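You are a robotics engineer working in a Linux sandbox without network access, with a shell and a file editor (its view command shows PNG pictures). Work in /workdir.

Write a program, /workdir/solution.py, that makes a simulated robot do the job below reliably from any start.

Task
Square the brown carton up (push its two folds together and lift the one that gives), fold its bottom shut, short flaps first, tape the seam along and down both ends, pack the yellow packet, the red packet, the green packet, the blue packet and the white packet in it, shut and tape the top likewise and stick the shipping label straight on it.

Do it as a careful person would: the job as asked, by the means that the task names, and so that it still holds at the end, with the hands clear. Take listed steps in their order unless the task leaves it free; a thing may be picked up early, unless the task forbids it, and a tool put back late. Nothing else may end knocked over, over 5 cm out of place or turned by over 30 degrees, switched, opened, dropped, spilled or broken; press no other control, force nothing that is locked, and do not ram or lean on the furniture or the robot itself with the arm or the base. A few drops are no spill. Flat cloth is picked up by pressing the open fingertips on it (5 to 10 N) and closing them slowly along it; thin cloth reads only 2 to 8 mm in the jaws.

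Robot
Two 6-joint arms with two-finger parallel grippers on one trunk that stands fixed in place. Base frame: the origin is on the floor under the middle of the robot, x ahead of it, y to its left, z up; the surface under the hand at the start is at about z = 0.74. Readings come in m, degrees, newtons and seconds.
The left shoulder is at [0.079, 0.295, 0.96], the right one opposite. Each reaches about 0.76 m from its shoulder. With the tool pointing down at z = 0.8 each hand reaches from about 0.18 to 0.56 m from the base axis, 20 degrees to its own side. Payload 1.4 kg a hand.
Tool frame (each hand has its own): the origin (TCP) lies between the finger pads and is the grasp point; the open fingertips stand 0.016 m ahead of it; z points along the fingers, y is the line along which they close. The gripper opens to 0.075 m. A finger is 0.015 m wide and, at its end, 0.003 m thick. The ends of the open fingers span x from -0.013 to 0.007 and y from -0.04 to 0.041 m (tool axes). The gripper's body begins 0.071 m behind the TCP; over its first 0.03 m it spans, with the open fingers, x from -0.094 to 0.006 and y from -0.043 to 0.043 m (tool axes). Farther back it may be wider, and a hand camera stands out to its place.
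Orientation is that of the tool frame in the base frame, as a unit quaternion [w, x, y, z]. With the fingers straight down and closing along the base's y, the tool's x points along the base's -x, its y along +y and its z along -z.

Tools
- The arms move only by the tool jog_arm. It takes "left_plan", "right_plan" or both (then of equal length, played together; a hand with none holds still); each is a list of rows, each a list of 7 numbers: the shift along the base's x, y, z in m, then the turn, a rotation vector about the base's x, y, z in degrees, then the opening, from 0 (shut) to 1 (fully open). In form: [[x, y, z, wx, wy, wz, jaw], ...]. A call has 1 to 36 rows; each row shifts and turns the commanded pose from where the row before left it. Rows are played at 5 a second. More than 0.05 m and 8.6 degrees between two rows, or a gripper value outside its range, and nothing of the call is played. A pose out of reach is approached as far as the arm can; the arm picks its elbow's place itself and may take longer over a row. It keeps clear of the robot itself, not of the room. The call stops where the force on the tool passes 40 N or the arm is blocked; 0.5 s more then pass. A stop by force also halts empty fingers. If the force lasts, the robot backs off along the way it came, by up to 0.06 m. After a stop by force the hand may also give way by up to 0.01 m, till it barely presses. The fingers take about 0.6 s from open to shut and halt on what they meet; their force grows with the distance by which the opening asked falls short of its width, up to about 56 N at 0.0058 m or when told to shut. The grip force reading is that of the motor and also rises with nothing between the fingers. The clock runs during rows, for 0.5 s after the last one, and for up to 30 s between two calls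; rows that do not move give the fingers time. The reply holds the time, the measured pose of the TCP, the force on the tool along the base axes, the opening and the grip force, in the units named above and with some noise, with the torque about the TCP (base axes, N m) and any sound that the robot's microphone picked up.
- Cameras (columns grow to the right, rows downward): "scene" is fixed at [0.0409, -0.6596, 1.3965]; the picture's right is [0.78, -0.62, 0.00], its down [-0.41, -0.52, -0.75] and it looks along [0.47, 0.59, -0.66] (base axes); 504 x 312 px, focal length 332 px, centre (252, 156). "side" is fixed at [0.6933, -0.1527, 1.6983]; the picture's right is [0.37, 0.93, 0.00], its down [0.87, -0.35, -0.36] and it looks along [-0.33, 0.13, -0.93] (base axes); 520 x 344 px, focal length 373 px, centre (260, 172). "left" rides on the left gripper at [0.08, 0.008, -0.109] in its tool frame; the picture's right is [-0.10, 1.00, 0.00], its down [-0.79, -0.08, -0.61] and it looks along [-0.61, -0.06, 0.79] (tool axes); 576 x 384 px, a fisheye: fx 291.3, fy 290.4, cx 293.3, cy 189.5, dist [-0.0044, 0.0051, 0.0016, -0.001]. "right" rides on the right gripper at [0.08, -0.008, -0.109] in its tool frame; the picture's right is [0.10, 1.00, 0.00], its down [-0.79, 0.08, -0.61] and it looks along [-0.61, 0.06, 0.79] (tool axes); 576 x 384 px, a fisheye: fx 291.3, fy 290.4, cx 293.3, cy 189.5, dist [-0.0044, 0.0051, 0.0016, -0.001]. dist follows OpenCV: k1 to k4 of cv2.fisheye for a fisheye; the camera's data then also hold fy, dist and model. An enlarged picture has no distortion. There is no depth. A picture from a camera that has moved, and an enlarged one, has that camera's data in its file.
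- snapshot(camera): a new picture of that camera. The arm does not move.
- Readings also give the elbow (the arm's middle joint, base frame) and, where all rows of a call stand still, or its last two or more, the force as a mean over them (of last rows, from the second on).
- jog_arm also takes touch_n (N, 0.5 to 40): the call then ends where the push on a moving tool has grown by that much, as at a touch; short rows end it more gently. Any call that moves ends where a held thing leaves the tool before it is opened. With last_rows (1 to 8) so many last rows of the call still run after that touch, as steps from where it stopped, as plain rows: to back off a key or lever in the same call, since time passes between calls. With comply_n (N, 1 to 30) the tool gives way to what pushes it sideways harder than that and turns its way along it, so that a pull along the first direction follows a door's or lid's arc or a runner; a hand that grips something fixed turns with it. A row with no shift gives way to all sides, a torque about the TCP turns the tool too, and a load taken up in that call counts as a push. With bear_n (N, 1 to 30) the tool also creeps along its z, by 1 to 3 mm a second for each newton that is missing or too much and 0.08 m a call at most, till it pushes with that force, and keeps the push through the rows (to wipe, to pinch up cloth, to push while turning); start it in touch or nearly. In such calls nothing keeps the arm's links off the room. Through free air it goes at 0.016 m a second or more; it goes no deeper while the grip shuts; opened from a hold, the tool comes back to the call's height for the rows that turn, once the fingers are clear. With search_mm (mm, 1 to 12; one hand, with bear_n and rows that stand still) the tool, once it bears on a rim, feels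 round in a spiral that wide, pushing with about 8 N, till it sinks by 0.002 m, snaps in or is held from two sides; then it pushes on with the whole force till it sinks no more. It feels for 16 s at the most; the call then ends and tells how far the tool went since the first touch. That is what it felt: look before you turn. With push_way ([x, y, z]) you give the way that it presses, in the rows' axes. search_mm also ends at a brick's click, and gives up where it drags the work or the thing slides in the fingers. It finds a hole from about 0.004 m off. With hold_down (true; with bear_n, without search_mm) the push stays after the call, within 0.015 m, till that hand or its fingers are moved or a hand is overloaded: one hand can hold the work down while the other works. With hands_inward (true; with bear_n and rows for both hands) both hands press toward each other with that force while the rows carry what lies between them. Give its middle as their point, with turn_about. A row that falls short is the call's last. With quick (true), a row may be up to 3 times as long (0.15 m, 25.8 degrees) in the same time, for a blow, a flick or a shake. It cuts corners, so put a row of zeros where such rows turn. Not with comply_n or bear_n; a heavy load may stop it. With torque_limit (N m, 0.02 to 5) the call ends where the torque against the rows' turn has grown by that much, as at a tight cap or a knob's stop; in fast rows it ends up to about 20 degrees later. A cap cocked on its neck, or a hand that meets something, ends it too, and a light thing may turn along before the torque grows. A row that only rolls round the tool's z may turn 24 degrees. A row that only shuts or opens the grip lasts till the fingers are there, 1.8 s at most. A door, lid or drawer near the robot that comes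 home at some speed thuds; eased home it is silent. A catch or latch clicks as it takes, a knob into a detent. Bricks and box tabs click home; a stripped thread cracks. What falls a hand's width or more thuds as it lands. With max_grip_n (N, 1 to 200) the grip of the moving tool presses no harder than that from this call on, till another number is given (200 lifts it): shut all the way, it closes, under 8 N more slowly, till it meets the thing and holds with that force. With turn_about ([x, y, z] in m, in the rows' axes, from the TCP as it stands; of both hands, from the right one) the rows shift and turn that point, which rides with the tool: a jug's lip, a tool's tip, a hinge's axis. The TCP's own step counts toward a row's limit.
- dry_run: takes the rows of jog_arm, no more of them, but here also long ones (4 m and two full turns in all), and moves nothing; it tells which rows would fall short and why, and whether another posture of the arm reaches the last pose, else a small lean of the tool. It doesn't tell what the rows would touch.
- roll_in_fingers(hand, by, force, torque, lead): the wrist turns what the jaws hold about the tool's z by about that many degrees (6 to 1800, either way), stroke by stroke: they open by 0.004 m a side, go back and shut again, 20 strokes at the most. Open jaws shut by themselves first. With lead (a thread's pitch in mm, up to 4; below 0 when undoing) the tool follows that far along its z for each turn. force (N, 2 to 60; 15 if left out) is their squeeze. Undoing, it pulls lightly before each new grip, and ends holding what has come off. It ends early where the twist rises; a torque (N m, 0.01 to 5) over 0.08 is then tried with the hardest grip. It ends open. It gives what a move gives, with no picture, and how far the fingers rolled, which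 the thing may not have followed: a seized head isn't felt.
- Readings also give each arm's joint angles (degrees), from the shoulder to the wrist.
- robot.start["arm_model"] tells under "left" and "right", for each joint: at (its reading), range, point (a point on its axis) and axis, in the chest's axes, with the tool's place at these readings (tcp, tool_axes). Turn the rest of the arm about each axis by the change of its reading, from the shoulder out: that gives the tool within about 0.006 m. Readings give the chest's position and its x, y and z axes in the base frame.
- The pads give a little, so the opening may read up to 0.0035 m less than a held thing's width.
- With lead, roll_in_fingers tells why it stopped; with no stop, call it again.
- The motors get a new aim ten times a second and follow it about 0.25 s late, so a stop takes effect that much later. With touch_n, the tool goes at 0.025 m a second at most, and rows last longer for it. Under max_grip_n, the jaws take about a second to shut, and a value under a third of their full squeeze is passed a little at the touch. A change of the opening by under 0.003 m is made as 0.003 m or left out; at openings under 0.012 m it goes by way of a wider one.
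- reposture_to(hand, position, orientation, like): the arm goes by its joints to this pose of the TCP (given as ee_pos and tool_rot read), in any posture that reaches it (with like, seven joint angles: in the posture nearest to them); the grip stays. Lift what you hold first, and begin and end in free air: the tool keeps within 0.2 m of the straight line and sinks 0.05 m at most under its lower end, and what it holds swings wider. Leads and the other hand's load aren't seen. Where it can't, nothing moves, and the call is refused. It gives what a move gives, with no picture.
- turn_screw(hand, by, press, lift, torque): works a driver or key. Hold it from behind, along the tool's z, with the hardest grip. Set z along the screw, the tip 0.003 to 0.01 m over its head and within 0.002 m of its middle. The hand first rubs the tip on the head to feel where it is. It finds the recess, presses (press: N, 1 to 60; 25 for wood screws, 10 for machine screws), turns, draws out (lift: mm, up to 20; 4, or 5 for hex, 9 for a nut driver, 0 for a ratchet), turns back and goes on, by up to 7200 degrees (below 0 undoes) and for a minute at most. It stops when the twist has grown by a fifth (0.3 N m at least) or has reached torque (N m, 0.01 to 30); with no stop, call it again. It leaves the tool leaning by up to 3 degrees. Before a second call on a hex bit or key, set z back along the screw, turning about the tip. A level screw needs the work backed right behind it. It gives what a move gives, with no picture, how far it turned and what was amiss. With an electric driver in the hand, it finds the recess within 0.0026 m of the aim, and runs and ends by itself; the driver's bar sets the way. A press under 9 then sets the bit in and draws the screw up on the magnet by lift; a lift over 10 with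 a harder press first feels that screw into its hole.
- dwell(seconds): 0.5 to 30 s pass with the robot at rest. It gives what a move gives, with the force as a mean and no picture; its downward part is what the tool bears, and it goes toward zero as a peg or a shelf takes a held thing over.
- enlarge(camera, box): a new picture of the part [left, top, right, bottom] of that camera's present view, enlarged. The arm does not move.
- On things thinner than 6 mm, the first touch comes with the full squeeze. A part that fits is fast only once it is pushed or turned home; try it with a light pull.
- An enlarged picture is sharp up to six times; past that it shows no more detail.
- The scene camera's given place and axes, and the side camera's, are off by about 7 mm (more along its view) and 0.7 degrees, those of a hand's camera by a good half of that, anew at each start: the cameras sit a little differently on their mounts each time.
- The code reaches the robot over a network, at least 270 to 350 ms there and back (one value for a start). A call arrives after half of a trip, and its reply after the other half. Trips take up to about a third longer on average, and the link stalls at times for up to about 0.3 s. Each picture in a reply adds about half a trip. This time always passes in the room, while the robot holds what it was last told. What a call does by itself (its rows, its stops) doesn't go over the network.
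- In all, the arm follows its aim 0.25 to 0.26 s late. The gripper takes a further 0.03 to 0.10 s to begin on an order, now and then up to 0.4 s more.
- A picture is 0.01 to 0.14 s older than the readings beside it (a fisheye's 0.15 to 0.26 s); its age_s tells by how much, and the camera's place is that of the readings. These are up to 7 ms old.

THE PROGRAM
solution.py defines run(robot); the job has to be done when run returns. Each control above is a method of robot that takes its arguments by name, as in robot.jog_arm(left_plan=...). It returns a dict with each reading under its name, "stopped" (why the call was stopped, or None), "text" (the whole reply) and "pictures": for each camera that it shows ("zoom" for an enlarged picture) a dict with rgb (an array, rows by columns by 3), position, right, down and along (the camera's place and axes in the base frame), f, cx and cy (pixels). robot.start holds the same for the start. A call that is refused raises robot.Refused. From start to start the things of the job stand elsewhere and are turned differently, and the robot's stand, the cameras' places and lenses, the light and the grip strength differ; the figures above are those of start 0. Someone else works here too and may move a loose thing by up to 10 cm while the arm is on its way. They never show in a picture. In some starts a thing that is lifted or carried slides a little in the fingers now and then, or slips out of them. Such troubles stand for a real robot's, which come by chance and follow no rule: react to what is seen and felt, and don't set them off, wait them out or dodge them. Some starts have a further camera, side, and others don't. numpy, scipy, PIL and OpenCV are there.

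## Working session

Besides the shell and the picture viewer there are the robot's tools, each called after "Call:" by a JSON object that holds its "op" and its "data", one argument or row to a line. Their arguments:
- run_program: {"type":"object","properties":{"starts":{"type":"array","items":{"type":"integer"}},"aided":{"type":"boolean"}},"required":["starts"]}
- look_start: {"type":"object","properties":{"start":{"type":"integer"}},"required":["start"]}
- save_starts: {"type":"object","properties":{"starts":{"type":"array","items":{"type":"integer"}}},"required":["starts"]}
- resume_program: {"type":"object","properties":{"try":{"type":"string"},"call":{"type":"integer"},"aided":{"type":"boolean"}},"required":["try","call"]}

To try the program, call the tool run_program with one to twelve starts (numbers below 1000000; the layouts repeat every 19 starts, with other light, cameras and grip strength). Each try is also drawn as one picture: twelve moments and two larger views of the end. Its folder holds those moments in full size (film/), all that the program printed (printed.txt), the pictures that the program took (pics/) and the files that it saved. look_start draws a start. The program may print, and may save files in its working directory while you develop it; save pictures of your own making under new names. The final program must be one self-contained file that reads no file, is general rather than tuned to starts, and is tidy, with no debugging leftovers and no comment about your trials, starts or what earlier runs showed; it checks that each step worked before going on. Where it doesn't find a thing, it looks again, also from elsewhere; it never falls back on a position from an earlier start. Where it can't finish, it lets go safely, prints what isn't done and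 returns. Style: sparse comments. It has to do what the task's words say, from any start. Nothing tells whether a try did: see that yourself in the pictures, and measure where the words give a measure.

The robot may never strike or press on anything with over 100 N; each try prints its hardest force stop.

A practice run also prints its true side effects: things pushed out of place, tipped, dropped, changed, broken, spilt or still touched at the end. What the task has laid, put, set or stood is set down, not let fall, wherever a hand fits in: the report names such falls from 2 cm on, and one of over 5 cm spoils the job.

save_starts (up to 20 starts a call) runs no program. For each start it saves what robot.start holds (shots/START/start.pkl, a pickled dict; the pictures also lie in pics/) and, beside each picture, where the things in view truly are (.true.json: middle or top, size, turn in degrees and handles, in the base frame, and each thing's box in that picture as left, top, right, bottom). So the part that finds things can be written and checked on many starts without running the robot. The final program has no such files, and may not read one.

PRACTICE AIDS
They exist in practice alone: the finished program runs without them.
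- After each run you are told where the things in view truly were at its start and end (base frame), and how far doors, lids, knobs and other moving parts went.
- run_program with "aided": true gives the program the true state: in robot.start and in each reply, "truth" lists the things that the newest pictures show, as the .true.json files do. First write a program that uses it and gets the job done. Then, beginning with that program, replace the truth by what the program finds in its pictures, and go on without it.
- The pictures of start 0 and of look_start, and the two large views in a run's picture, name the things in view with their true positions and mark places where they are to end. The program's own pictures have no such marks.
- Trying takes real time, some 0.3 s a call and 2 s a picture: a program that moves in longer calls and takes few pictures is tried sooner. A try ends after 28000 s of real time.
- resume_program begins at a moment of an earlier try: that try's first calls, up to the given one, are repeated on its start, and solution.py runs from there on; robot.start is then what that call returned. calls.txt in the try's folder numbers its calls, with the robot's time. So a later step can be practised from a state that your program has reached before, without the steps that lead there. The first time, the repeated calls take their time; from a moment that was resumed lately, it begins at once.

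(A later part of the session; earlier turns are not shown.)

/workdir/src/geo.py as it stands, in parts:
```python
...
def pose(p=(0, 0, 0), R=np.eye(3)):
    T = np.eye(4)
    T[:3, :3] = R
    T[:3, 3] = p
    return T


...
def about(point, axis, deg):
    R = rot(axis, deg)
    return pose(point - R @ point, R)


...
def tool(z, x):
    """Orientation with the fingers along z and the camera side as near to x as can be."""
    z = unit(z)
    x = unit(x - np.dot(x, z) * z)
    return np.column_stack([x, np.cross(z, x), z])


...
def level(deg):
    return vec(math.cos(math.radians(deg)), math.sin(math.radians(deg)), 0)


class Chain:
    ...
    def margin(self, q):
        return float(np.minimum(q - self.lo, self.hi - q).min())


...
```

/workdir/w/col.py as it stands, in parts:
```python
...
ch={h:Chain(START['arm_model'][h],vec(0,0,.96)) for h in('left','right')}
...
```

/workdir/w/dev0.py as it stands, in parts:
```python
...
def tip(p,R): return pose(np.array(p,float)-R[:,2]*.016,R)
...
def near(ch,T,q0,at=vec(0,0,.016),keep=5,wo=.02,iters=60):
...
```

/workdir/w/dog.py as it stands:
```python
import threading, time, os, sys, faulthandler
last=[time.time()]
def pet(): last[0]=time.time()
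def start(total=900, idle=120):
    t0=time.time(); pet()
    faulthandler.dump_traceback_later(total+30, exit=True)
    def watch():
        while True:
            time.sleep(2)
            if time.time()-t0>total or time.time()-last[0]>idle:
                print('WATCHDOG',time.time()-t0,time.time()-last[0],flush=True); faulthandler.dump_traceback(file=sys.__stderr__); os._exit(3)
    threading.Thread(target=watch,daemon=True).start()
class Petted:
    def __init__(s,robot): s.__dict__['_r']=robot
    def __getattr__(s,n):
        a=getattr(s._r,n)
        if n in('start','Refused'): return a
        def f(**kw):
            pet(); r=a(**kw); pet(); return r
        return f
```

```bash
cd /workdir; cat src/geo.py; cat w/dev0.py
```

```text
import math

import cv2
import numpy as np
from scipy.optimize import least_squares
from scipy.spatial.transform import Rotation

X, Y, Z = np.eye(3)


def vec(*a):
    return np.array(a, float)


def unit(v):
    v = np.asarray(v, float)
    return v / (np.linalg.norm(v) + 1e-12)


def rotv(v):
    return cv2.Rodrigues(np.asarray(v, float))[0]


def rot(axis, deg):
    return rotv(unit(axis) * math.radians(deg))


def logr(R):
    return Rotation.from_matrix(R).as_rotvec()


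def angle(R):
    return math.degrees(math.acos(min(1.0, max(-1.0, (np.trace(R) - 1) / 2))))


def pose(p=(0, 0, 0), R=np.eye(3)):
    T = np.eye(4)
    T[:3, :3] = R
    T[:3, 3] = p
    return T


def inv(T):
    R = T[:3, :3].T
    return pose(-R @ T[:3, 3], R)


def apply(T, P):
    return np.asarray(P, float) @ T[:3, :3].T + T[:3, 3]


def about(point, axis, deg):
    R = rot(axis, deg)
    return pose(point - R @ point, R)


def shifted(T, d):
    return pose(T[:3, 3] + d, T[:3, :3])


def tool(z, x):
    """Orientation with the fingers along z and the camera side as near to x as can be."""
    z = unit(z)
    x = unit(x - np.dot(x, z) * z)
    return np.column_stack([x, np.cross(z, x), z])


def blend(A, B, s):
    w = logr(B[:3, :3] @ A[:3, :3].T)
    return pose(A[:3, 3] + s * (B[:3, 3] - A[:3, 3]), rotv(s * w) @ A[:3, :3])


def wrap(a, period=360.0):
    return (a + period / 2) % period - period / 2


def heading(v):
    return math.degrees(math.atan2(v[1], v[0]))


def level(deg):
    return vec(math.cos(math.radians(deg)), math.sin(math.radians(deg)), 0)


class Chain:
    """Kinematics of one arm, in the base frame, over its six moving joints."""
    USED = [0, 1, 3, 4, 5, 6]

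    def __init__(self, model, chest):
        u = self.USED
        self.at = np.array(model['at'])[u]
        self.lo, self.hi = np.array(model['range'])[u].T
        self.point = np.array(model['point'])[u] + chest
        self.axis = np.array([unit(a) for a in np.array(model['axis'])[u]])
        U, _, V = np.linalg.svd(np.array(model['tool_axes']).T)
        self.home = pose(np.array(model['tcp']) + chest, U @ V)

    def frames(self, q):
        R, t = np.eye(3), np.zeros(3)
        pts, axes = np.empty((6, 3)), np.empty((6, 3))
        for i, d in enumerate(np.radians(q - self.at)):
            pts[i], axes[i] = R @ self.point[i] + t, R @ self.axis[i]
            R = R @ rotv(self.axis[i] * d)
            t = pts[i] - R @ self.point[i]
        return pose(t, R) @ self.home, pts, axes

    def fk(self, q):
        return self.frames(q)[0]

    def ik(self, T, q0, iters=40):
        """Joint angles for T near q0, and the miss (m, with 0.2 m counted for a radian)."""
        q = np.array(q0, float)
        for _ in range(iters):
            F, pts, axes = self.frames(q)
            e = np.r_[T[:3, 3] - F[:3, 3], 0.2 * cv2.Rodrigues(T[:3, :3] @ F[:3, :3].T)[0].ravel()]
            miss = np.linalg.norm(e)
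            if miss < 2e-4:
                break
            J = np.vstack([np.cross(axes, F[:3, 3] - pts).T, 0.2 * axes.T])
            d = np.degrees(np.linalg.solve(J.T @ J + 1e-4 * np.eye(6), J.T @ e))
            new = np.clip(q + d * min(1, 25 / (np.abs(d).max() + 1e-9)), self.lo, self.hi)
            if np.abs(new - q).max() < 0.01:
                break
            q = new
        return q, miss

    def margin(self, q):
        return float(np.minimum(q - self.lo, self.hi - q).min())


class Picture:
    """An image with its camera; T is the camera's pose (x right, y down, z along)."""

    def __init__(self, p):
        self.rgb = np.ascontiguousarray(p['rgb'])
        self.h, self.w = self.rgb.shape[:2]
        U, _, V = np.linalg.svd(np.column_stack([p['right'], p['down'], p['along']]))
        self.T = pose(p['position'], U @ V)
        self.f = vec(p['f'], p.get('fy', p['f']))
        self.c = vec(p['cx'], p['cy']) - 0.5
        self.k = np.array(p['dist']) if p.get('model') == 'fisheye' else None

    def _bend(self, th):
        t2 = th * th
        return th * (1 + t2 * (self.k[0] + t2 * (self.k[1] + t2 * (self.k[2] + t2 * self.k[3]))))

    def pixels(self, C):
        if self.k is None:
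            return C[..., :2] / np.maximum(C[..., 2:], 1e-3) * self.f + self.c
        r = np.hypot(C[..., 0], C[..., 1]) + 1e-12
        th = np.minimum(np.arctan2(r, C[..., 2]), 1.6)
        return C[..., :2] * (self._bend(th) / r)[..., None] * self.f + self.c

    def project(self, P, T=None):
        T = self.T if T is None else T
        return self.pixels((np.asarray(P, float) - T[:3, 3]) @ T[:3, :3])

    def rays(self, uv):
        m = (np.asarray(uv, float) - self.c) / self.f
        if self.k is None:
            d = np.concatenate([m, np.ones_like(m[..., :1])], -1)
            d /= np.linalg.norm(d, axis=-1, keepdims=True)
        else:
            r = np.hypot(m[..., 0], m[..., 1]) + 1e-12
            th = r.copy()
            for _ in range(5):
                th += r - self._bend(th)
            d = np.concatenate([m * (np.sin(th) / r)[..., None], np.cos(th)[..., None]], -1)
        return d @ self.T[:3, :3].T

    def on_plane(self, uv, point, normal=Z):
        d, o = self.rays(uv), self.T[:3, 3]
        return o + d * (np.dot(point - o, normal) / (d @ normal))[..., None]
import sys, pickle, time, json
sys.path.insert(0,'/workdir/src')
from geo import *
import dog, re
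np.set_printoptions(precision=4,suppress=True,linewidth=160)
START=pickle.load(open('/workdir/shots/0/start.pkl','rb'))
DOWN=tool(-Z,-X)
def rd(r,h):
    w,x,y,z=r[h+'_tool_rot']
    return pose(r[h+'_ee_pos'],Rotation.from_quat([x,y,z,w]).as_matrix())
class Bot:
    def __init__(s,robot,limit=900,res=None):
        dog.start(limit); robot=dog.Petted(robot)
        s.robot=robot; s.r=robot.start
        if 'left_ee_pos' not in s.r: s.r=robot.dwell(seconds=0.5)
        am=robot.start.get('arm_model',START['arm_model'])
        s.chain={h:Chain(am[h],vec(0,0,.96)) for h in ('left','right')}
        s.cmd={h:rd(s.r,h) for h in ('left','right')}
        s.jaw={h:min(1,s.r[h+'_opening']/0.075) for h in ('left','right')}
        s.log=[]; s.n=0; s.states=[]
        if res:
            t=s.r['time_s']; s.states=[x for x in pickle.load(open('/workdir/runs/%s/state.pkl'%res,'rb')) if x[0]<=t+.01 or t==0]
            s.cmd,s.jaw=dict(s.states[-1][1]),dict(s.states[-1][2])
            if t==0:
                f=robot._r
                for h in s.cmd: f.c[h]=s.cmd[h]; f.q[h]=s.states[-1][3][h] if len(s.states[-1])>3 else anyik(s.chain[h],s.cmd[h])[0]
                s.r=f.rep()
    def T(s,h): return rd(s.r,h)
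    def q(s,h): return np.array(s.r[h+'_joint angles'])[Chain.USED]
    def F(s,h): return np.array(s.r[h+'_ft_force'])
    def play(s,paths,jaw={},step=0.03,turn=7,hold=0,show=True,**kw):
        # paths: hand -> list of poses
        hs=list(paths); n=len(paths[hs[0]]); rows={h:[] for h in hs}; cur={h:s.cmd[h] for h in hs}; seq={h:[] for h in hs}
        for h in hs: s.jaw[h]=jaw.get(h,s.jaw[h])
        for i in range(n):
            m=max(1,*[math.ceil(max(np.linalg.norm(paths[h][i][:3,3]-cur[h][:3,3])/step,angle(paths[h][i][:3,:3]@cur[h][:3,:3].T)/turn)-1e-6) for h in hs])
            for h in hs:
                A=cur[h]
                for k in range(1,m+1):
                    B=blend(A,paths[h][i],k/m)
                    rows[h].append([*map(float,B[:3,3]-cur[h][:3,3]),*map(float,np.degrees(logr(B[:3,:3]@cur[h][:3,:3].T))),float(s.jaw[h])]); cur[h]=B; seq[h].append(B)
        for h in hs:
            rows[h]+=[[0]*6+[float(s.jaw[h])]]*hold; seq[h]+=[cur[h]]*hold
        N=len(rows[hs[0]])
        for a in range(0,N,36):
            s.r=s.robot.jog_arm(**{h+'_plan':rows[h][a:a+36] for h in hs},**kw)
            if s.r['stopped']:
                print('STOP',s.r['stopped'])
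                for h in hs: s.cmd[h]=s.T(h)
                break
            m=re.search(r'out of reach.*?row (\d+)',s.r['text'])
            if m:
                for h in hs: s.cmd[h]=s.T(h)
                break
            for h in hs: s.cmd[h]=seq[h][min(a+35,N-1)]
        s.states.append((s.r['time_s'],dict(s.cmd),dict(s.jaw),{h:s.q(h) for h in s.cmd})); pickle.dump(s.states,open('state.pkl','wb'))
        for h in hs:
            if not s.r['stopped'] and 'out of reach' not in s.r['text']: s.log.append((h,s.cmd[h],s.q(h),s.F(h),np.array(s.r[h+'_wrist_torque'])))
        pickle.dump(s.log,open('ft.pkl','wb'))
        extra=[l[:170] for l in s.r['text'].split('\n') if not l.startswith(('stops so far','stopped in','left_','right_','time_s','chest','left joints allow','right joints allow'))]
        if extra and extra!=['']: print('   >>',extra)
        if show:
            for h in hs: s.show(h)
        return s.r
    def show(s,h):
        T=s.T(h)
        print('t%.0f %s p%s e%s er%.1f F%s o%.4f g%.0f q%s'%(s.r['time_s'],h[0],np.round(T[:3,3],3),np.round((T[:3,3]-s.cmd[h][:3,3])*1000,0),angle(T[:3,:3]@s.cmd[h][:3,:3].T),s.F(h),s.r[h+'_opening'],s.r[h+'_finger_force'],np.round(s.q(h)).astype(int)))
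    def go(s,h,T,jaw=None,**kw):
        return s.play({h:T if isinstance(T,list) else [T]},{} if jaw is None else {h:jaw},**kw)
    def go2(s,L,R,**kw):
        return s.play({'left':L if isinstance(L,list) else [L],'right':R if isinstance(R,list) else [R]},**kw)
    def rel(s,h,d,**kw): return s.go(h,shifted(s.cmd[h],np.array(d,float)),**kw)
    def snap(s,cam,name=None):
        r=s.robot.snapshot(camera=cam); p=r['pictures'][cam]; s.truth=r.get('truth')
        if name: cv2.imwrite(name+'.png',p['rgb'][...,::-1])
        return p
    def zoom(s,cam,box,name=None):
        r=s.robot.enlarge(camera=cam,box=[int(b) for b in box]); p=r['pictures']['zoom']; s.truth=r.get('truth')
        if name: cv2.imwrite(name+'.png',p['rgb'][...,::-1])
        return p
    def zoomat(s,cam,P,rad,name=None):
        if not hasattr(s,'cams'): s.cams={}
        if cam not in s.cams or cam in('left','right'): s.cams[cam]=Picture(s.snap(cam))
        c=s.cams[cam]; uv=c.project(P); r=rad/np.linalg.norm(P-c.T[:3,3])*c.f[0]
        return s.zoom(cam,[max(0,uv[0]-r*1.5),max(0,uv[1]-r),min(c.w,uv[0]+r*1.5),min(c.h,uv[1]+r)],name)
    def things(s,cams=('side','scene')):
        T={}
        for c in cams:
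            s.snap(c)
            for t in s.truth: T[t['name'].replace('brown ','')]=t
        return T
    def carton(s,cams=('side','scene')):
        T=s.things(cams); c=T.get('carton',{})
        print('   carton',c.get('centre'),'yaw',c.get('yaw'),'tilt',c.get('tilt'),{k[7:].replace(' flap','').replace('bottom','B').replace('top','T'):t['now'] for k,t in sorted(T.items()) if k.startswith('carton ') and 'now' in t})
        return T
OFF={0:{'left':vec(-.2,.3,-.3,.9,.1,-.2),'right':vec(-.6,.2,0,.4,-1.2,2.8)}}
def fix(b,h,T,n=0):
    c=b.chain[h]; q,m=c.ik(T,b.q(h),80)
    if m>.002: print('IK miss',h,round(m,3),q.round())
    return c.fk(q-OFF[n][h])
def true(b,h,n=0): return b.chain[h].fk(b.q(h)+OFF[n][h])
def tip(p,R): return pose(np.array(p,float)-R[:,2]*.016,R)
def clamp_pose(sg,u,half,gam,phi,ctr):
    # sg +1 right, -1 left; u carton long axis to the right; phi 0 forward .. 90 down
    v=np.cross(Z,u); a=v*math.cos(math.radians(phi))-Z*math.sin(math.radians(phi))
    z=-sg*u*math.cos(math.radians(gam))+a*math.sin(math.radians(gam))
    R=tool(z,-sg*u)
    return pose(ctr+sg*u*half-R@vec(.006,0,.016),R)
def anyik(ch,T,seeds=([0,30,90,30,90,0],[0,30,110,-40,60,80],[0,30,110,-40,120,-80],[0,40,90,0,40,100],[0,40,90,0,140,-100],[0,30,110,-40,60,-80],[0,30,110,-40,120,80])):
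    best=None
    for s in seeds:
        q,m=ch.ik(T,np.array(s,float),60); sc=(m>.001,-ch.margin(q) if m<=.001 else m)
        if best is None or sc<best[0]: best=(sc,q,m)
    return best[1],best[2]
ROLLER=vec(.139,-.05,0)
def grip(tau,gx,flip=False,gz=0):
    t=math.radians(tau); s=-1 if flip else 1
    return pose(vec(gx,-.017,gz),tool(vec(math.sin(t),0,-math.cos(t)),-s*vec(math.cos(t),0,math.sin(t))))
def gunat(p,drag,lean):
    # roller centre at p, upright, handle leaning toward drag by lean deg
    gz=np.cross(-Z,-drag); R=rot(np.cross(Z,drag),lean)@np.column_stack([-Z,-drag,gz])
    return pose(p-R@ROLLER,R)
def sounds(r): return [l for l in r['text'].split('\n') if 'ound' in l or 'heard' in l]

def truth_of(b,word,cams=('left','side','scene','right')):
    out={}
    for c in cams:
        b.snap(c)
        for t in b.truth or []:
            if any(w in t['name'] for w in word.split('|')): t.pop('box',None); out[t['name']]=t
    for t in out.values(): print('    ',t)
    return out
def lp(u,wall,gam,phi,sg=1):
    v=np.cross(Z,u); a=v*math.cos(math.radians(phi))-Z*math.sin(math.radians(phi))
    z=sg*u*math.cos(math.radians(gam))+a*math.sin(math.radians(gam))
    return tip(wall,tool(z,a))
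def short(b,cams=('side','scene')):
    T={}
    for c in cams:
        b.snap(c)
        for t in b.truth or []: T[t['name'].replace('brown ','')]=t
    w={k[7:12].strip():t['centre'] for k,t in T.items() if k.endswith('wall')}
    c=T.get('carton',{})
    print('   C',c.get('centre'),c.get('yaw'),c.get('tilt'),w,{k[7:].replace(' flap','').replace(' bottom','B').replace(' top','T').replace(' wall','W'):round(t['now']) for k,t in sorted(T.items()) if k.startswith('carton ') and 'now' in t and abs(t['now'])>2})
    return T
def fixq(b,h,T,n=0):
    c=b.chain[h]; q,m=c.ik(T,b.q(h),80)
    if m>.001: q,m=anyik(c,T)
    if m>.002: print('IK miss',h,round(m,3),q.round())
    return q-OFF[n][h]
def jgo(b,goals,n=12,**kw):
    P={}
    for h,T in goals.items():
        c=b.chain[h]; q1=fixq(b,h,T); q0=c.ik(b.cmd[h],b.q(h))[0]
        P[h]=[c.fk(q0+(q1-q0)*s) for s in np.linspace(0,1,n+1)[1:]]
    return b.play(P,**kw)
HAND=np.array([[x,y,z] for x,z in((0,.016),(-.094,-.055),(-.094,-.09),(.006,-.09)) for y in(-.043,.043)]+[[.097,0,-.11],[.097,0,-.13],[-.072,0,-.15]])
def lowest(ch,q):
    T,P,_=ch.frames(q); H=apply(T,HAND); i=H[:,2].argmin()
    return min((H[i,2],'hand%d'%i),(P[4,2]-.04,'J5'),(P[3,2]-.04,'J4'))
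def rep(b,cams=('side','scene')):
    T={}
    for c in cams:
        b.snap(c)
        for t in b.truth or []: T[t['name'].replace('brown ','')]=t
    c=T.get('carton',{})
    print('   C',c.get('centre'),c.get('yaw'),c.get('tilt'),' '.join('%s=%.0f'%(k[7:].replace(' flap','').replace(' bottom','B').replace(' top','T').replace(' wall','W'),t['now']) for k,t in sorted(T.items()) if k.startswith('carton ') and 'now' in t and abs(t['now'])>2))
    return T
def near(ch,T,q0,at=vec(0,0,.016),keep=5,wo=.02,iters=60):
    q=np.array(q0,float); goal=apply(T,at); lo,hi=ch.lo+keep,ch.hi-keep; q=np.clip(q,lo,hi)
    for _ in range(iters):
        F,pts,axes=ch.frames(q); p=apply(F,at)
        e=np.r_[goal-p,wo*cv2.Rodrigues(T[:3,:3]@F[:3,:3].T)[0].ravel()]
        J=np.vstack([np.cross(axes,p-pts).T,wo*axes.T]); free=np.ones(6,bool)
        for _ in range(3):
            Jf=J*free; d=np.degrees(np.linalg.solve(Jf.T@Jf+1e-6*np.eye(6),Jf.T@e))
            out=((q<=lo+1e-6)&(d<0))|((q>=hi-1e-6)&(d>0))
            if not out.any(): break
            free&=~out
        new=np.clip(q+d*min(1,15/(np.abs(d).max()+1e-9)),lo,hi)
        if np.abs(new-q).max()<.01: break
        q=new
    F=ch.fk(q)
    return q,np.linalg.norm(apply(F,at)-goal),angle(T[:3,:3]@F[:3,:3].T)
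def soft(b,h,T,n=0):
    c=b.chain[h]; q,m,a=near(c,T,b.q(h),keep=7)
    if m>.003 or a>12: print('soft miss',h,round(m,3),round(a),q.round())
    return c.fk(q)
def gunrep(b,cams=('left','side','scene','right')):
    for c in cams:
        b.snap(c)
        for t in b.truth or []:
            if 'gun' in t['name']: t.pop('box',None); print('   G',c,t['centre'],t['yaw'],t['tilt'],t['foot_top_z'],t.get('handles')); return t
def settle(b,h,T,n=2,**kw):
    # T true pose wanted; returns the correction (cmd = C applied to fix(T))
    for _ in range(n):
        A=true(b,h); dp=T[:3,3]-A[:3,3]; dR=T[:3,:3]@A[:3,:3].T
        b.go(h,pose(b.cmd[h][:3,3]+dp,dR@b.cmd[h][:3,:3]),hold=1,**kw)
    F=fix(b,h,T); return b.cmd[h][:3,3]-F[:3,3], b.cmd[h][:3,:3]@F[:3,:3].T
class Tp:
    def __init__(s,b,c,yaw,dp=vec(.003,-.003,.02),dR=None):
        s.b=b; s.c=c; s.u=level(yaw); s.v=np.cross(Z,s.u); s.gf=grip(5,-.042,True,gz=-.007)
    def K(s,a,h,l,fn=0,fd=0,w=0):
        # fn: force toward drag (N), fd: force down; gravity and load by joint compliance
        b=s.b; ch=b.chain['right']; G=gunat(s.c+s.u*a+Z*h+s.v*w,-s.u,l); q,m=ch.ik(G@s.gf,b.q('right'),80)
        if m>.002: print('IK miss',m,q.round())
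        T,pts,ax=ch.frames(q); tau=np.zeros(6)
        for p,f in((apply(G,ROLLER),-s.u*fn-Z*fd),(apply(G,vec(.02,0,0)),Z*4.7)):
            tau+=np.cross(ax,p-pts)@f
        return ch.fk(q-OFF[0]['right']+tau/KQ)
    def st(s,n=None,at=0):
        b=s.b; T=true(b,'right')@inv(s.gf); p=apply(T,ROLLER)-s.c
        print('   roller',np.round([p@s.u,p@s.v,p[2]],4),'lean %.1f'%math.degrees(math.asin(T[:3,0]@s.u)),'tq',b.r['right_wrist_torque'],'Fl',b.F('left')); rep(b)
        if n: b.zoomat('scene',s.c+s.u*at,.13,n)
KQ=vec(1.8,4,4,.33,.19,.2)
def load(b,h,T,f,p=None,q0=None):
    ch=b.chain[h]; q,m=ch.ik(T,b.q(h) if q0 is None else q0,80)
    if m>.002: print('IK miss',h,m,q.round())
    T,pts,ax=ch.frames(q); p=apply(T,vec(0,0,.016)) if p is None else p
    return ch.fk(q-OFF[0][h]+np.cross(ax,p-pts)@f/KQ)
def jq(b,h,qs,n=8,**kw):
    c=b.chain[h]; q0=c.ik(b.cmd[h],b.q(h))[0]; P=[]
    for q1 in qs:
        q1=np.array(q1,float); P+=[c.fk(q0+(q1-q0)*s) for s in np.linspace(0,1,n+1)[1:]]; q0=q1
    return b.go(h,P,**kw)
```

```bash
cd /workdir; cat runs/033_start0/solution.py; echo ------; cat runs/035_start0/solution.py; echo ------; cat runs/042_start0/solution.py; echo ------; cat runs/046_start0/solution.py; echo -----; cat runs/047_start0/solution.py; echo ----; cat runs/053_start0/solution.py; cat w/col.py; cat w/fake0.py
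```

```text
import sys; sys.path.insert(0,'/workdir/w')
from dev0 import *
def run(robot):
    sys.stdout=open('log.txt','w',buffering=1)
    b=Bot(robot,600,'018_start0')
    c=vec(.397,-.203,.74); u=level(-83); v=np.cross(Z,u); psi=60
    def G(th,bend,back=0,slide=.245,dz=0,entry=False):
        piv=c+v*(.1355-slide*min(1,th/90)); hinge=piv-v*.186+Z*.175
        if th==0: hinge=c-v*.0505+Z*.175
        M=about(piv,u,-th); p=hinge-v*.068-u*.045
        z=v*math.cos(math.radians(psi))+u*math.sin(math.radians(psi))
        T=M@about(p if entry else hinge,u,-bend)@pose(p,tool(z,np.cross(Z,z)))
        return shifted(T,-T[:3,2]*back+Z*dz)
    b.go2(shifted(b.cmd['left'],vec(0,.04,.17)),shifted(b.cmd['right'],vec(-.03,-.04,.05)),show=False)
    jgo(b,{'left':G(0,15,.13,dz=.08,entry=True),'right':pose(vec(.3,-.5,.98),DOWN)},jaw={'left':.55})
    b.go('left',[fix(b,'left',G(0,12,.1,entry=True))])
    b.go('left',fix(b,'left',G(0,12,entry=True)),step=.015); short(b); b.zoomat('side',c+Z*.13,.25,'a0')
    b.go('left',b.cmd['left'],0,hold=6,max_grip_n=25); short(b)
    for ths in((0,5,10,15,20,25,30),(35,40,45,50,55,60),(65,70,75,80,85,90)):
        b.go('left',[fix(b,'left',G(t,15*(1-t/90))) for t in ths],step=.015); short(b); b.zoomat('scene',c+Z*.13,.25,'a%d'%ths[-1])
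    b.go('left',b.cmd['left'],.45,hold=4); short(b)
    b.go('left',fix(b,'left',G(90,0,.03,dz=.05)),step=.01); short(b)
------
import sys; sys.path.insert(0,'/workdir/w')
from dev0 import *
def run(robot):
    sys.stdout=open('log.txt','w',buffering=1)
    b=Bot(robot,600,'033_start0')
    c=vec(.3885,-.211,.927); u=level(-82); v=np.cross(Z,u)
    b.jaw={'left':0,'right':0}
    SG={'left':-1,'right':1}
    def P(h,a,w,z,out,fw=0):
        s=SG[h]
        return soft(b,h,tip(c+u*s*a+v*w+Z*z,tool(-Z-s*u*math.tan(math.radians(out))+v*math.tan(math.radians(fw)),-v)))
    def both(f,args,**kw):
        b.play({h:[fix(b,h,f(h,*a)) for a in args] for h in SG},**kw)
    b.go('left',shifted(b.cmd['left'],vec(-.03,.15,.02)),show=False)
    jgo(b,{h:P(h,.17,-.025,.07,25) for h in SG})
    def S(h,th,r=.06):
        t=math.radians(th); return P(h,.126-r*math.sin(t),-.025,r*math.cos(t),30-15*max(0,th)/120)
    both(S,[(-15,.065)]); rep(b)
    both(S,[(t,) for t in(0,15,30,45)],step=.01); rep(b)
    both(S,[(t,) for t in(60,75,90)],step=.01); rep(b)
    both(S,[(t,) for t in(105,120)],step=.01); rep(b); b.zoomat('side',c,.2,'a0')
    both(P,[(.075,-.025,.03,20)],step=.02); rep(b)
    both(S,[(t,) for t in(105,120,130)],step=.015); rep(b)
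    both(P,[(.075,-.025,.03,20),(.09,-.025,.11,35,15)],step=.02); rep(b); b.zoomat('side',c,.2,'a1')
------
import sys; sys.path.insert(0,'/workdir/w')
from dev0 import *
def run(robot):
    sys.stdout=open('log.txt','w',buffering=1)
    b=Bot(robot,600,'035_start0')
    c=vec(.394,-.213,.927); u=level(-83); v=np.cross(Z,u)
    tn=lambda a: math.tan(math.radians(a))
    def P(h,a,w,z,t,fw,x): return fix(b,h,soft(b,h,tip(c+u*a+v*w+Z*z,rot(u,fw)@tool(-Z+u*tn(t),x))))
    H=lambda a,w,z,t=35,fw=20: P('right',a,w,z,-t,fw,-u)
    hinge=c-v*.0865
    def G(phi,back=0,up=0):
        R=tool(-Z+u*tn(62),-u); T=pose(hinge-u*.097+Z*.062-R[:,2]*back-v*up,R)
        return fix(b,'left',about(hinge,u,-phi)@T)
    b.go('left',shifted(b.cmd['left'],-u*.1),show=False)
    jgo(b,{'left':G(0,.07)},jaw={'left':.55},show=False)
    b.go2([G(0,.07),G(0,.05)],[H(.03,0,.12,25,25),H(-.06,.03,.11,30,25)])
    b.go2([G(0,.02),G(0)],[H(-.06,.035,.04),H(-.06,.035,-.014)],step=.015)
    b.go('left',G(0),jaw=0,hold=5,max_grip_n=15); rep(b); b.zoomat('side',c,.2,'a0')
    b.go('left',[G(p) for p in(15,30,45)],turn=5); rep(b); b.zoomat('side',c,.2,'a1')
    b.go2([G(55),G(65),G(73)],[H(-.055,.045,.01),H(-.04,.045,.05),H(.06,0,.10,25,25)]); rep(b)
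    b.go('right',[H(.075,-.035,.06,15,15),H(.075,-.035,.026,15,15)]); rep(b)
    b.go('left',[G(73,0,.002),G(70,0,.006),G(66,0,.008)],jaw=.5,hold=2); rep(b); b.go('left',G(66,.07,.008)); rep(b)
    b.go('right',H(.075,-.04,-.006,15,15),step=.01); rep(b); b.zoomat('side',c,.2,'a2')
    S=lambda a,w,z,fw=0: P('left',a,w,z,30,fw,-u)
    def arc(th):
        t=math.radians(th); r=np.interp(th,[0,60,90],[.07,.058,.05]); return (-.08,.089-.0375-r*math.sin(t),r*math.cos(t),np.interp(th,[0,60,90],[15,10,0]))
    b.go('left',[S(-.15,-.02,.10,0),S(-.085,.075,.11,15)],jaw=1,show=False)
    b.go('left',[S(*arc(-20))],show=False)
    b.go('left',[S(*arc(t)) for t in(0,15,30,45)],step=.012); rep(b)
    b.go('left',[S(*arc(t)) for t in(60,75,97)],step=.012); rep(b)
    b.go('right',[H(.1,-.03,.06,15,15),H(.18,0,.09,0,25)]); rep(b); b.zoomat('side',c,.2,'a3')
------
import sys; sys.path.insert(0,'/workdir/w')
from dev0 import *
def run(robot):
    sys.stdout=open('log.txt','w',buffering=1)
    b=Bot(robot,600,'042_start0')
    c=vec(.401,-.214,.927); u=level(-84); v=np.cross(Z,u)
    tn=lambda a: math.tan(math.radians(a))
    def P(h,a,w,z,t,fw,x): return fix(b,h,soft(b,h,tip(c+u*a+v*w+Z*z,rot(u,fw)@tool(-Z+u*tn(t),x))))
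    H=lambda a,w,z,t=35,fw=20: P('right',a,w,z,-t,fw,-u)
    S=lambda a,w,z,t=28,fw=0: P('left',a,w,z,t,fw,-u)
    hinge=c+v*.0865
    def G(phi,back=0,up=0):
        R=tool(-Z+u*tn(62),-u); T=pose(hinge-u*.097+Z*.062-R[:,2]*back+v*up,R)
        return fix(b,'left',about(hinge,u,phi)@T)
    jgo(b,{'left':G(0,.07)},jaw={'left':.55})
    b.go('left',[G(0,.02),G(0)],step=.015,show=False)
    b.go('left',G(0),jaw=0,hold=5,max_grip_n=15); rep(b)
    for p in(10,20,40,60,80): b.go('left',[G(p)],turn=5); rep(b)
    b.zoomat('side',c,.2,'a0')
    b.go('left',[G(60),G(42)],turn=6); b.go('left',G(42),jaw=.55,hold=3); rep(b)
    b.go('left',G(42,.07),show=False)
    b.go('left',[S(-.085,.012,.085)],jaw=1); rep(b)
    b.go('left',[S(-.085,.01,.04),S(-.085,0,-.01)],step=.012); rep(b)
    b.go('right',[H(.1,-.03,.06,15,15),H(.18,0,.09,0,25)]); rep(b); b.zoomat('side',c,.2,'a3')
    truth_of(b,'gun|tape',('side','scene','right'))
-----
import sys; sys.path.insert(0,'/workdir/w')
from dev0 import *
def run(robot):
    sys.stdout=open('log.txt','w',buffering=1)
    b=Bot(robot,600,'046_start0')
    c=vec(.402,-.2145,.929); u=level(-84); v=np.cross(Z,u)
    b.rel('left',Z*.006)
    F=lambda T:fix(b,'right',T)
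    G=pose(vec(.34,-.472,.769),rot(Z,5)); g=grip(0,-.045,gz=-.004); gf=grip(5,-.042,True,gz=-.007)
    G2=about(apply(G,vec(.035,.009,0)),Z,35)@G
    b.go('right',F(pose(vec(.33,-.46,1.0),DOWN)),.7)
    b.go('right',F(shifted(G@g,Z*.06)),step=.03); b.go('right',F(G@g),step=.01,hold=1); gunrep(b)
    b.go('right',b.cmd['right'],0,hold=4,max_grip_n=200)
    b.go('right',[F(shifted(G@g,Z*.02)),F(shifted(G2@g,Z*.02)),F(shifted(G2@g,Z*.004))],step=.01,turn=5,hold=1); gunrep(b)
    b.go('right',b.cmd['right'],.7,hold=3)
    b.go('right',F(shifted(G2@g,Z*.10)),step=.03); t=gunrep(b)
    if t: G2=pose(vec(*t['centre']),rot(Z,t['yaw']))
    jgo(b,{'right':shifted(G2@gf,Z*.10)},n=24)
    b.go('right',F(shifted(G2@gf,Z*.04)),step=.03); b.go('right',F(shifted(G2@gf,Z*.002)),step=.01,hold=1); b.snap('right','a0')
    b.go('right',b.cmd['right'],0,hold=4); gunrep(b)
    b.go('right',F(shifted(G2@gf,Z*.05)),step=.01); gunrep(b); b.snap('right','a1')
    b.go('right',F(shifted(G2@gf,Z*.2)),step=.02)
    T=gunat(c+u*.20+Z*.0,-u,0)@gf
    jgo(b,{'right':T},n=20,turn=6); gunrep(b); rep(b)
    settle(b,'right',T); gunrep(b); print(apply(true(b,'right')@inv(gf),np.array([[0,0,0],ROLLER,[-.089,-.017,0]])))
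    b.snap('right','a2'); b.snap('side','a3'); b.snap('scene','a4'); b.snap('left','a5')
----
import sys; sys.path.insert(0,'/workdir/w')
from dev0 import *
def run(robot):
    sys.stdout=open('log.txt','w',buffering=1)
    b=Bot(robot,600,'047_start0')
    c=vec(.404,-.217,.929); t=Tp(b,c,-84); K=t.K; st=t.st; u,v=t.u,t.v
    sn=lambda a: math.sin(math.radians(a)); cs=lambda a: math.cos(math.radians(a)); tn=lambda a: sn(a)/cs(a)
    b.go('right',[K(.17,-.052,0),K(.14,-.052,0)],step=.012); st()
    b.go('right',[K(.136,-.052,0,6)],turn=3,hold=1); st()
    b.go('right',[K(.136,-.02,0,6,-1),K(.136,.0,0,5,-1),K(.132,.018,0,2,0)],step=.008,turn=3); st()
    b.go('right',[K(.118,.02,0,0,0),K(.116,.014,0,0,7)],step=.008,turn=3); st()
    b.go('right',[K(.03,.014,3,1,7)],step=.008,turn=3); st('a0',.05)
    b.go('left',pose(b.cmd['left'][:3,3]-b.cmd['left'][:3,2]*.05,b.cmd['left'][:3,:3]),show=False)
    jq(b,'left',[[45,15,75,55,80,-10],[5,0,90,50,80,0]],jaw=0,step=.045)
    b.go('right',[K(.03-.14*s,.014,3+85*s,1,7) for s in np.linspace(0,1,15)],step=.03,turn=4); st('a1')
    Lp=lambda h,f: load(b,'left',tip(c-v*.055+Z*h,tool(-Z+u*tn(43)+v*tn(10),rot(Z,20)@-u)),-Z*f,q0=vec(59,43,64,29,79,9))
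    q=b.chain['left'].ik(Lp(.05,0),vec(59,43,64,29,79,9))[0]
    jq(b,'left',[[50,10,75,35,80,5],q],step=.045)
    b.go('left',[Lp(0,0),Lp(0,12)],step=.012,turn=3); st('a2')
    b.go('right',[K(-.122-.014*cs(p),.014*sn(p),88,-6*cs(p),7*sn(p)) for p in(90,60,30,0)],step=.008,turn=3); st()
    b.go('right',[K(-.136,-.052,88,-6)],step=.008,turn=3); st('a3',-.1); b.zoomat('side',c-u*.15,.25,'a4')
    b.go('right',[K(-.14,-.052,88,0)],step=.008,turn=3); st()
    b.go('left',[Lp(0,0),Lp(.05,0)],step=.02)
    jq(b,'left',[[50,10,75,35,80,5],[5,0,90,50,80,0]],step=.045); st(); b.zoomat('side',c-u*.15,.25,'a5')
from dev0 import *
ch={h:Chain(START['arm_model'][h],vec(0,0,.96)) for h in('left','right')}
def seg(a,b,r,n): return [[*(a+(b-a)*s),r] for s in np.linspace(0,1,n)]
HS=np.array([[0,0,.008,.008],[-.008,0,-.01,.016],[-.02,0,-.035,.03],[-.02,.025,-.07,.03],[-.02,-.025,-.07,.03],[-.07,.025,-.07,.028],[-.07,-.025,-.07,.028],[-.044,0,-.11,.033],[-.044,0,-.145,.036],[.02,0,-.12,.01],[.05,0,-.12,.01],[.085,0,-.12,.017]])
GS=np.array([[.035,.009,0,.058],[.139,-.05,.015,.016],[.139,-.05,-.015,.016],[.10,-.03,-.02,.02],[-.03,-.017,-.005,.022],[-.07,-.017,-.005,.022],[-.11,-.017,-.005,.022],[-.14,-.017,-.005,.022],[-.01,.02,-.025,.02]])
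def balls(h,q,G=None):
    T,P,A=ch[h].frames(q)
    f=P[3]-P[2]; n=unit(np.cross(A[2],f)); 
    B=seg(P[0]*[1,1,0]+Z*.88,P[1],.05,2)+seg(P[1],P[2],.042,7)+seg(P[2],P[3],.04,7)
    j5=apply(T,vec(-.044,0,-.167)); s=np.sign(A[4]@vec(*(T[:3,:3]@vec(0,0,1))*0+np.cross(A[3],j5-P[3]))) or 1
    B+=seg(P[3],j5,.04,3)+seg(j5-A[4]*.04,j5+A[4]*.04,.036,3)
    B=np.vstack([B,np.c_[apply(T,HS[:,:3]),HS[:,3]]])
    if G is not None: B=np.vstack([B,np.c_[apply(G,GS[:,:3]),GS[:,3]]])
    return B
def gap(A,B): return (np.linalg.norm(A[:,None,:3]-B[None,:,:3],axis=2)-A[:,None,3]-B[None,:,3]).min()
def shelf(B):
    B=B[2:]; d=np.hypot(np.maximum(B[:,0]-.14,0),np.maximum(B[:,2]-.86,0))-B[:,3]
    return min(d.min(),(B[:,2]-B[:,3]-.74).min())
def box(B,c,u,H,skip=()):
    v=np.cross(Z,u); p=B[:,:3]-vec(c[0],c[1],0); d=np.sqrt(np.maximum(abs(p@u)-.124,0)**2+np.maximum(abs(p@v)-.088,0)**2+np.maximum(p[:,2]-H,0)**2)-B[:,3]
    return np.delete(d,skip).min()
if __name__=='__main__':
    for h in ch: print(ch[h].point.round(3),ch[h].axis.round(2),ch[h].at,ch[h].home.round(3))
from dev0 import *
class Refused(Exception): pass
class Fake:
    Refused=Refused
    def __init__(s,n=0):
        s.start=pickle.load(open(f'/workdir/shots/{n}/start.pkl','rb')); s.n=n
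        s.ch={h:Chain(s.start['arm_model'][h],vec(0,0,.96)) for h in('left','right')}
        s.q={h:s.ch[h].at.copy() for h in s.ch}; s.c={h:s.ch[h].fk(s.q[h]) for h in s.ch}; s.t=0; s.j={h:1 for h in s.ch}
    def rep(s,txt=''):
        r=dict(stopped=None,text=txt,time_s=s.t,pictures={})
        for h in s.ch:
            T=s.ch[h].fk(s.q[h]); x,y,z,w=Rotation.from_matrix(T[:3,:3]).as_quat()
            r[h+'_ee_pos']=list(T[:3,3]); r[h+'_tool_rot']=[w,x,y,z]; r[h+'_ft_force']=[0,0,0]; r[h+'_opening']=s.j[h]*.075; r[h+'_finger_force']=0; r[h+'_mean force']=[0,0,0]; r[h+'_wrist_torque']=[0,0,0]
            r[h+'_joint angles']=list(np.insert(s.q[h],2,0))
        return r
    def jog_arm(s,left_plan=None,right_plan=None,**kw):
        P={h:p for h,p in(('left',left_plan),('right',right_plan)) if p}
        for i in range(len(list(P.values())[0])):
            s.t+=.2
            for h,p in P.items():
                r=np.array(p[i]); assert np.linalg.norm(r[:3])<=.05 and np.linalg.norm(r[3:6])<=8.6 or kw.get('quick') or np.linalg.norm(r[3:6])<=24
                s.c[h]=pose(s.c[h][:3,3]+r[:3],rotv(np.radians(r[3:6]))@s.c[h][:3,:3]); s.j[h]=r[6]
                s.q[h],m=s.ch[h].ik(s.c[h],s.q[h])
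                if m>.003:
                    s.c[h]=s.ch[h].fk(s.q[h]); return s.rep(f'{h} hand out of reach: row {i+1} miss {m:.3f} q {s.q[h].round()}')
        s.t+=.8
        return s.rep()
    def dry_run(s,**kw): return dict(text="row 5: x")
    def dwell(s,seconds): s.t+=seconds; return s.rep()
    def snapshot(s,camera): return dict(pictures={camera:s.start['pictures'][camera]},truth=json.load(open(f'/workdir/shots/{s.n}/pics/000_{camera}.true.json'))['things'])
    def enlarge(s,camera,box): return dict(pictures={'zoom':s.start['pictures'][camera]})
    def reposture_to(s,hand,position,orientation,like=None):
        w,x,y,z=orientation; s.c[hand]=pose(position,Rotation.from_quat([x,y,z,w]).as_matrix())
        s.q[hand],m=s.ch[hand].ik(s.c[hand],s.ch[hand].at if like is None else np.array(like)[Chain.USED],100); print('repost miss',m); return s.rep()
if __name__=='__main__':
    import os; sys.path.insert(0,'/workdir'); os.makedirs('/tmp/fk',exist_ok=True); os.chdir('/tmp/fk')
    import solution; solution.run(Fake(int(sys.argv[1]) if len(sys.argv)>1 else 0))
```

View /workdir/start0/pics/000_scene.png

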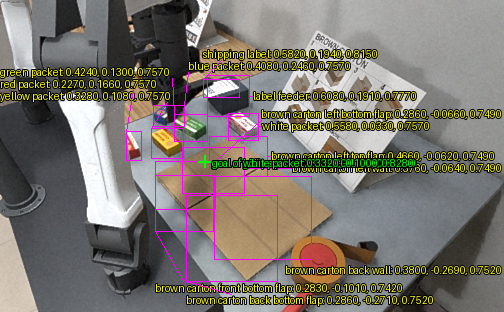

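View /workdir/start0/pics/000_side.png

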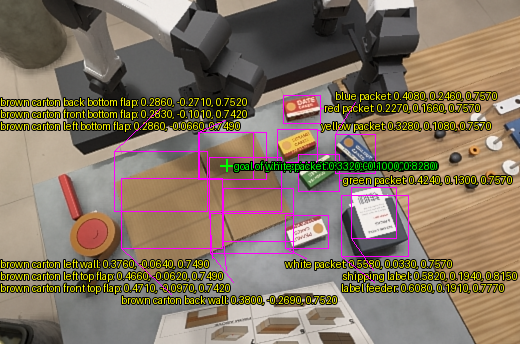

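```bash
cd /workdir/w; cat > t11.py <<'E'
from col import *
tn=lambda a: math.tan(math.radians(a))
def chk(c,yaw,verbose=False):
    u=level(yaw); v=np.cross(Z,u); out=[]
    def P(a,w,z,t,fw,x): return tip(c+u*a+v*w+Z*z,rot(u,fw)@tool(-Z+u*tn(t),x))
    def run(name,h,Ts,q0):
        q=np.array(q0,float); worst=(0,0); mm=99; qs=[]
        for T in Ts:
            q,m,a=near(ch[h],T,q,keep=5); worst=(max(worst[0],m),max(worst[1],a)); qs.append(q); mm=min(mm,ch[h].margin(q))
        out.append('%s %.0f/%.0f(%.0f)'%(name,worst[0]*1000,worst[1],mm))
        if verbose: print(name,[x.round().astype(int) for x in (qs[0],qs[-1])])
        return qs
    for h,s in(('left',-1),('right',1)):
        run('S'+h[0],h,[P(s*(.126-.06*math.sin(math.radians(t))),-.025,.06*math.cos(math.radians(t)),-s*(30-15*max(0,t)/120),0,-v) for t in(-30,0,45,90,120)],[0,30,90,30,90,0])
    H=lambda a,w,z,t=35,fw=20: P(a,w,z,-t,fw,-u)
    run('hold','right',[H(.03,0,.12,25,25),H(-.06,.03,.11,30,25),H(-.06,.035,.04),H(-.06,.035,-.014),H(.075,-.035,.06,15,15),H(.075,-.04,-.006,15,15)],[20,30,90,30,90,90])
    def G(sg,phi,back=0):
        hinge=c+sg*v*.0865; R=tool(-Z+u*tn(62),-u); return about(hinge,u,sg*phi)@pose(hinge-u*.097+Z*.062-R[:,2]*back,R)
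    run('near','left',[G(-1,0,.07),G(-1,0),G(-1,30),G(-1,73),G(-1,66,.07)],[40,20,80,30,60,0])
    run('far','left',[G(1,0,.07),G(1,0),G(1,30),G(1,74),G(1,42,.07)],[40,20,80,30,60,0])
    run('strad','left',[P(-.085,.012,.085,28,0,-u),P(-.085,0,-.01,28,0,-u)],[40,20,80,30,60,0])
    print(c,yaw,' '.join(out))
for H in(.927,.841):
  for yaw in(-83,-60,-47):
    for x,y in((.36,-.12),(.36,-.18),(.36,-.245),(.39,-.18)):
        chk(vec(x,y,H),yaw)
chk(vec(.36,-.18,.927),-47,True)
E
python3 t11.py
```

```text
[ 0.36  -0.12   0.927] -83 Sl 0/0(30) Sr 0/3(5) hold 0/0(14) near 0/0(9) far 0/0(18) strad 0/0(19)
[ 0.36  -0.18   0.927] -83 Sl 0/0(25) Sr 0/9(5) hold 0/0(21) near 0/0(11) far 0/0(23) strad 0/0(11)
[ 0.36  -0.245  0.927] -83 Sl 6/3(5) Sr 0/14(5) hold 0/0(15) near 0/0(16) far 0/0(29) strad 10/5(12)
[ 0.39  -0.18   0.927] -83 Sl 0/0(19) Sr 0/10(5) hold 0/0(22) near 0/0(10) far 0/0(25) strad 3/1(6)
[ 0.36  -0.12   0.927] -60 Sl 0/0(38) Sr 0/17(5) hold 0/0(16) near 0/0(28) far 0/0(21) strad 0/0(28)
[ 0.36  -0.18   0.927] -60 Sl 0/0(33) Sr 0/20(5) hold 0/0(8) near 0/0(31) far 0/0(28) strad 0/0(22)
[ 0.36  -0.245  0.927] -60 Sl 0/0(21) Sr 1/25(5) hold 0/5(5) near 0/0(36) far 0/0(36) strad 5/2(12)
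[ 0.39  -0.18   0.927] -60 Sl 0/0(30) Sr 0/23(5) hold 0/0(6) near 0/0(35) far 0/0(28) strad 0/0(18)
[ 0.36  -0.12   0.927] -47 Sl 0/0(19) Sr 1/24(5) hold 0/0(5) near 0/0(16) far 0/0(30) strad 0/0(28)
[ 0.36  -0.18   0.927] -47 Sl 0/0(14) Sr 1/26(5) hold 0/5(5) near 0/0(25) far 0/0(31) strad 0/0(22)
[ 0.36  -0.245  0.927] -47 Sl 0/0(10) Sr 1/29(5) hold 0/12(5) near 0/0(31) far 0/0(30) strad 4/3(12)
[ 0.39  -0.18   0.927] -47 Sl 0/0(18) Sr 1/29(5) hold 0/7(5) near 0/0(28) far 0/0(36) strad 0/0(19)
[ 0.36  -0.12   0.841] -83 Sl 0/0(48) Sr 0/0(20) hold 0/0(14) near 0/0(9) far 0/5(5) strad 0/0(39)
[ 0.36  -0.18   0.841] -83 Sl 0/0(43) Sr 0/0(13) hold 0/0(25) near 0/0(11) far 0/1(5) strad 0/0(35)
[ 0.36  -0.245  0.841] -83 Sl 0/0(31) Sr 0/0(6) hold 0/0(35) near 0/0(16) far 0/0(13) strad 0/0(24)
[ 0.39  -0.18   0.841] -83 Sl 0/0(38) Sr 0/0(11) hold 0/0(26) near 0/0(10) far 0/0(6) strad 0/0(31)
[ 0.36  -0.12   0.841] -60 Sl 0/0(38) Sr 0/4(5) hold 0/0(35) near 0/0(9) far 0/3(5) strad 0/0(48)
[ 0.36  -0.18   0.841] -60 Sl 0/0(33) Sr 0/7(5) hold 0/0(27) near 0/0(13) far 0/0(9) strad 0/0(44)
[ 0.36  -0.245  0.841] -60 Sl 0/0(29) Sr 0/12(5) hold 0/0(18) near 0/0(20) far 0/0(21) strad 0/0(34)
[ 0.39  -0.18   0.841] -60 Sl 0/0(36) Sr 0/11(5) hold 0/0(26) near 0/0(18) far 0/0(11) strad 0/0(41)
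[ 0.36  -0.12   0.841] -47 Sl 0/0(19) Sr 0/12(5) hold 0/0(24) near 0/3(5) far 0/0(9) strad 0/0(48)
[ 0.36  -0.18   0.841] -47 Sl 0/0(14) Sr 0/14(5) hold 0/0(17) near 0/0(6) far 0/0(21) strad 0/0(43)
[ 0.36  -0.245  0.841] -47 Sl 0/0(10) Sr 0/17(5) hold 0/0(9) near 0/0(15) far 0/0(30) strad 0/0(32)
[ 0.39  -0.18   0.841] -47 Sl 0/0(18) Sr 0/18(5) hold 0/0(14) near 0/0(10) far 0/0(21) strad 0/0(41)
Sl [array([ 63,   3, 106,  42,  98, 104]), array([ 59,  36,  75,  55,  93, 101])]
Sr [array([ -6,  30,  63,  83,  70, -45]), array([  6,  32,  80,  77,  78, -38])]
hold [array([-5, 15, 80, 83, 54, 38]), array([-9, 21, 95, 67, 69, 35])]
near [array([ 83,   1, 113,   9, 121,  19]), array([ 47,   4, 150, -52,  65,  63])]
far [array([ 52, -14, 127,   5,  94,   2]), array([ 78,   0, 127,  -7, 136, -23])]
strad [array([60, 32, 54, 66, 96, 11]), array([61, 30, 79, 44, 97, 13])]
[ 0.36  -0.18   0.927] -47 Sl 0/0(14) Sr 1/26(5) hold 0/5(5) near 0/0(25) far 0/0(31) strad 0/0(22)
```

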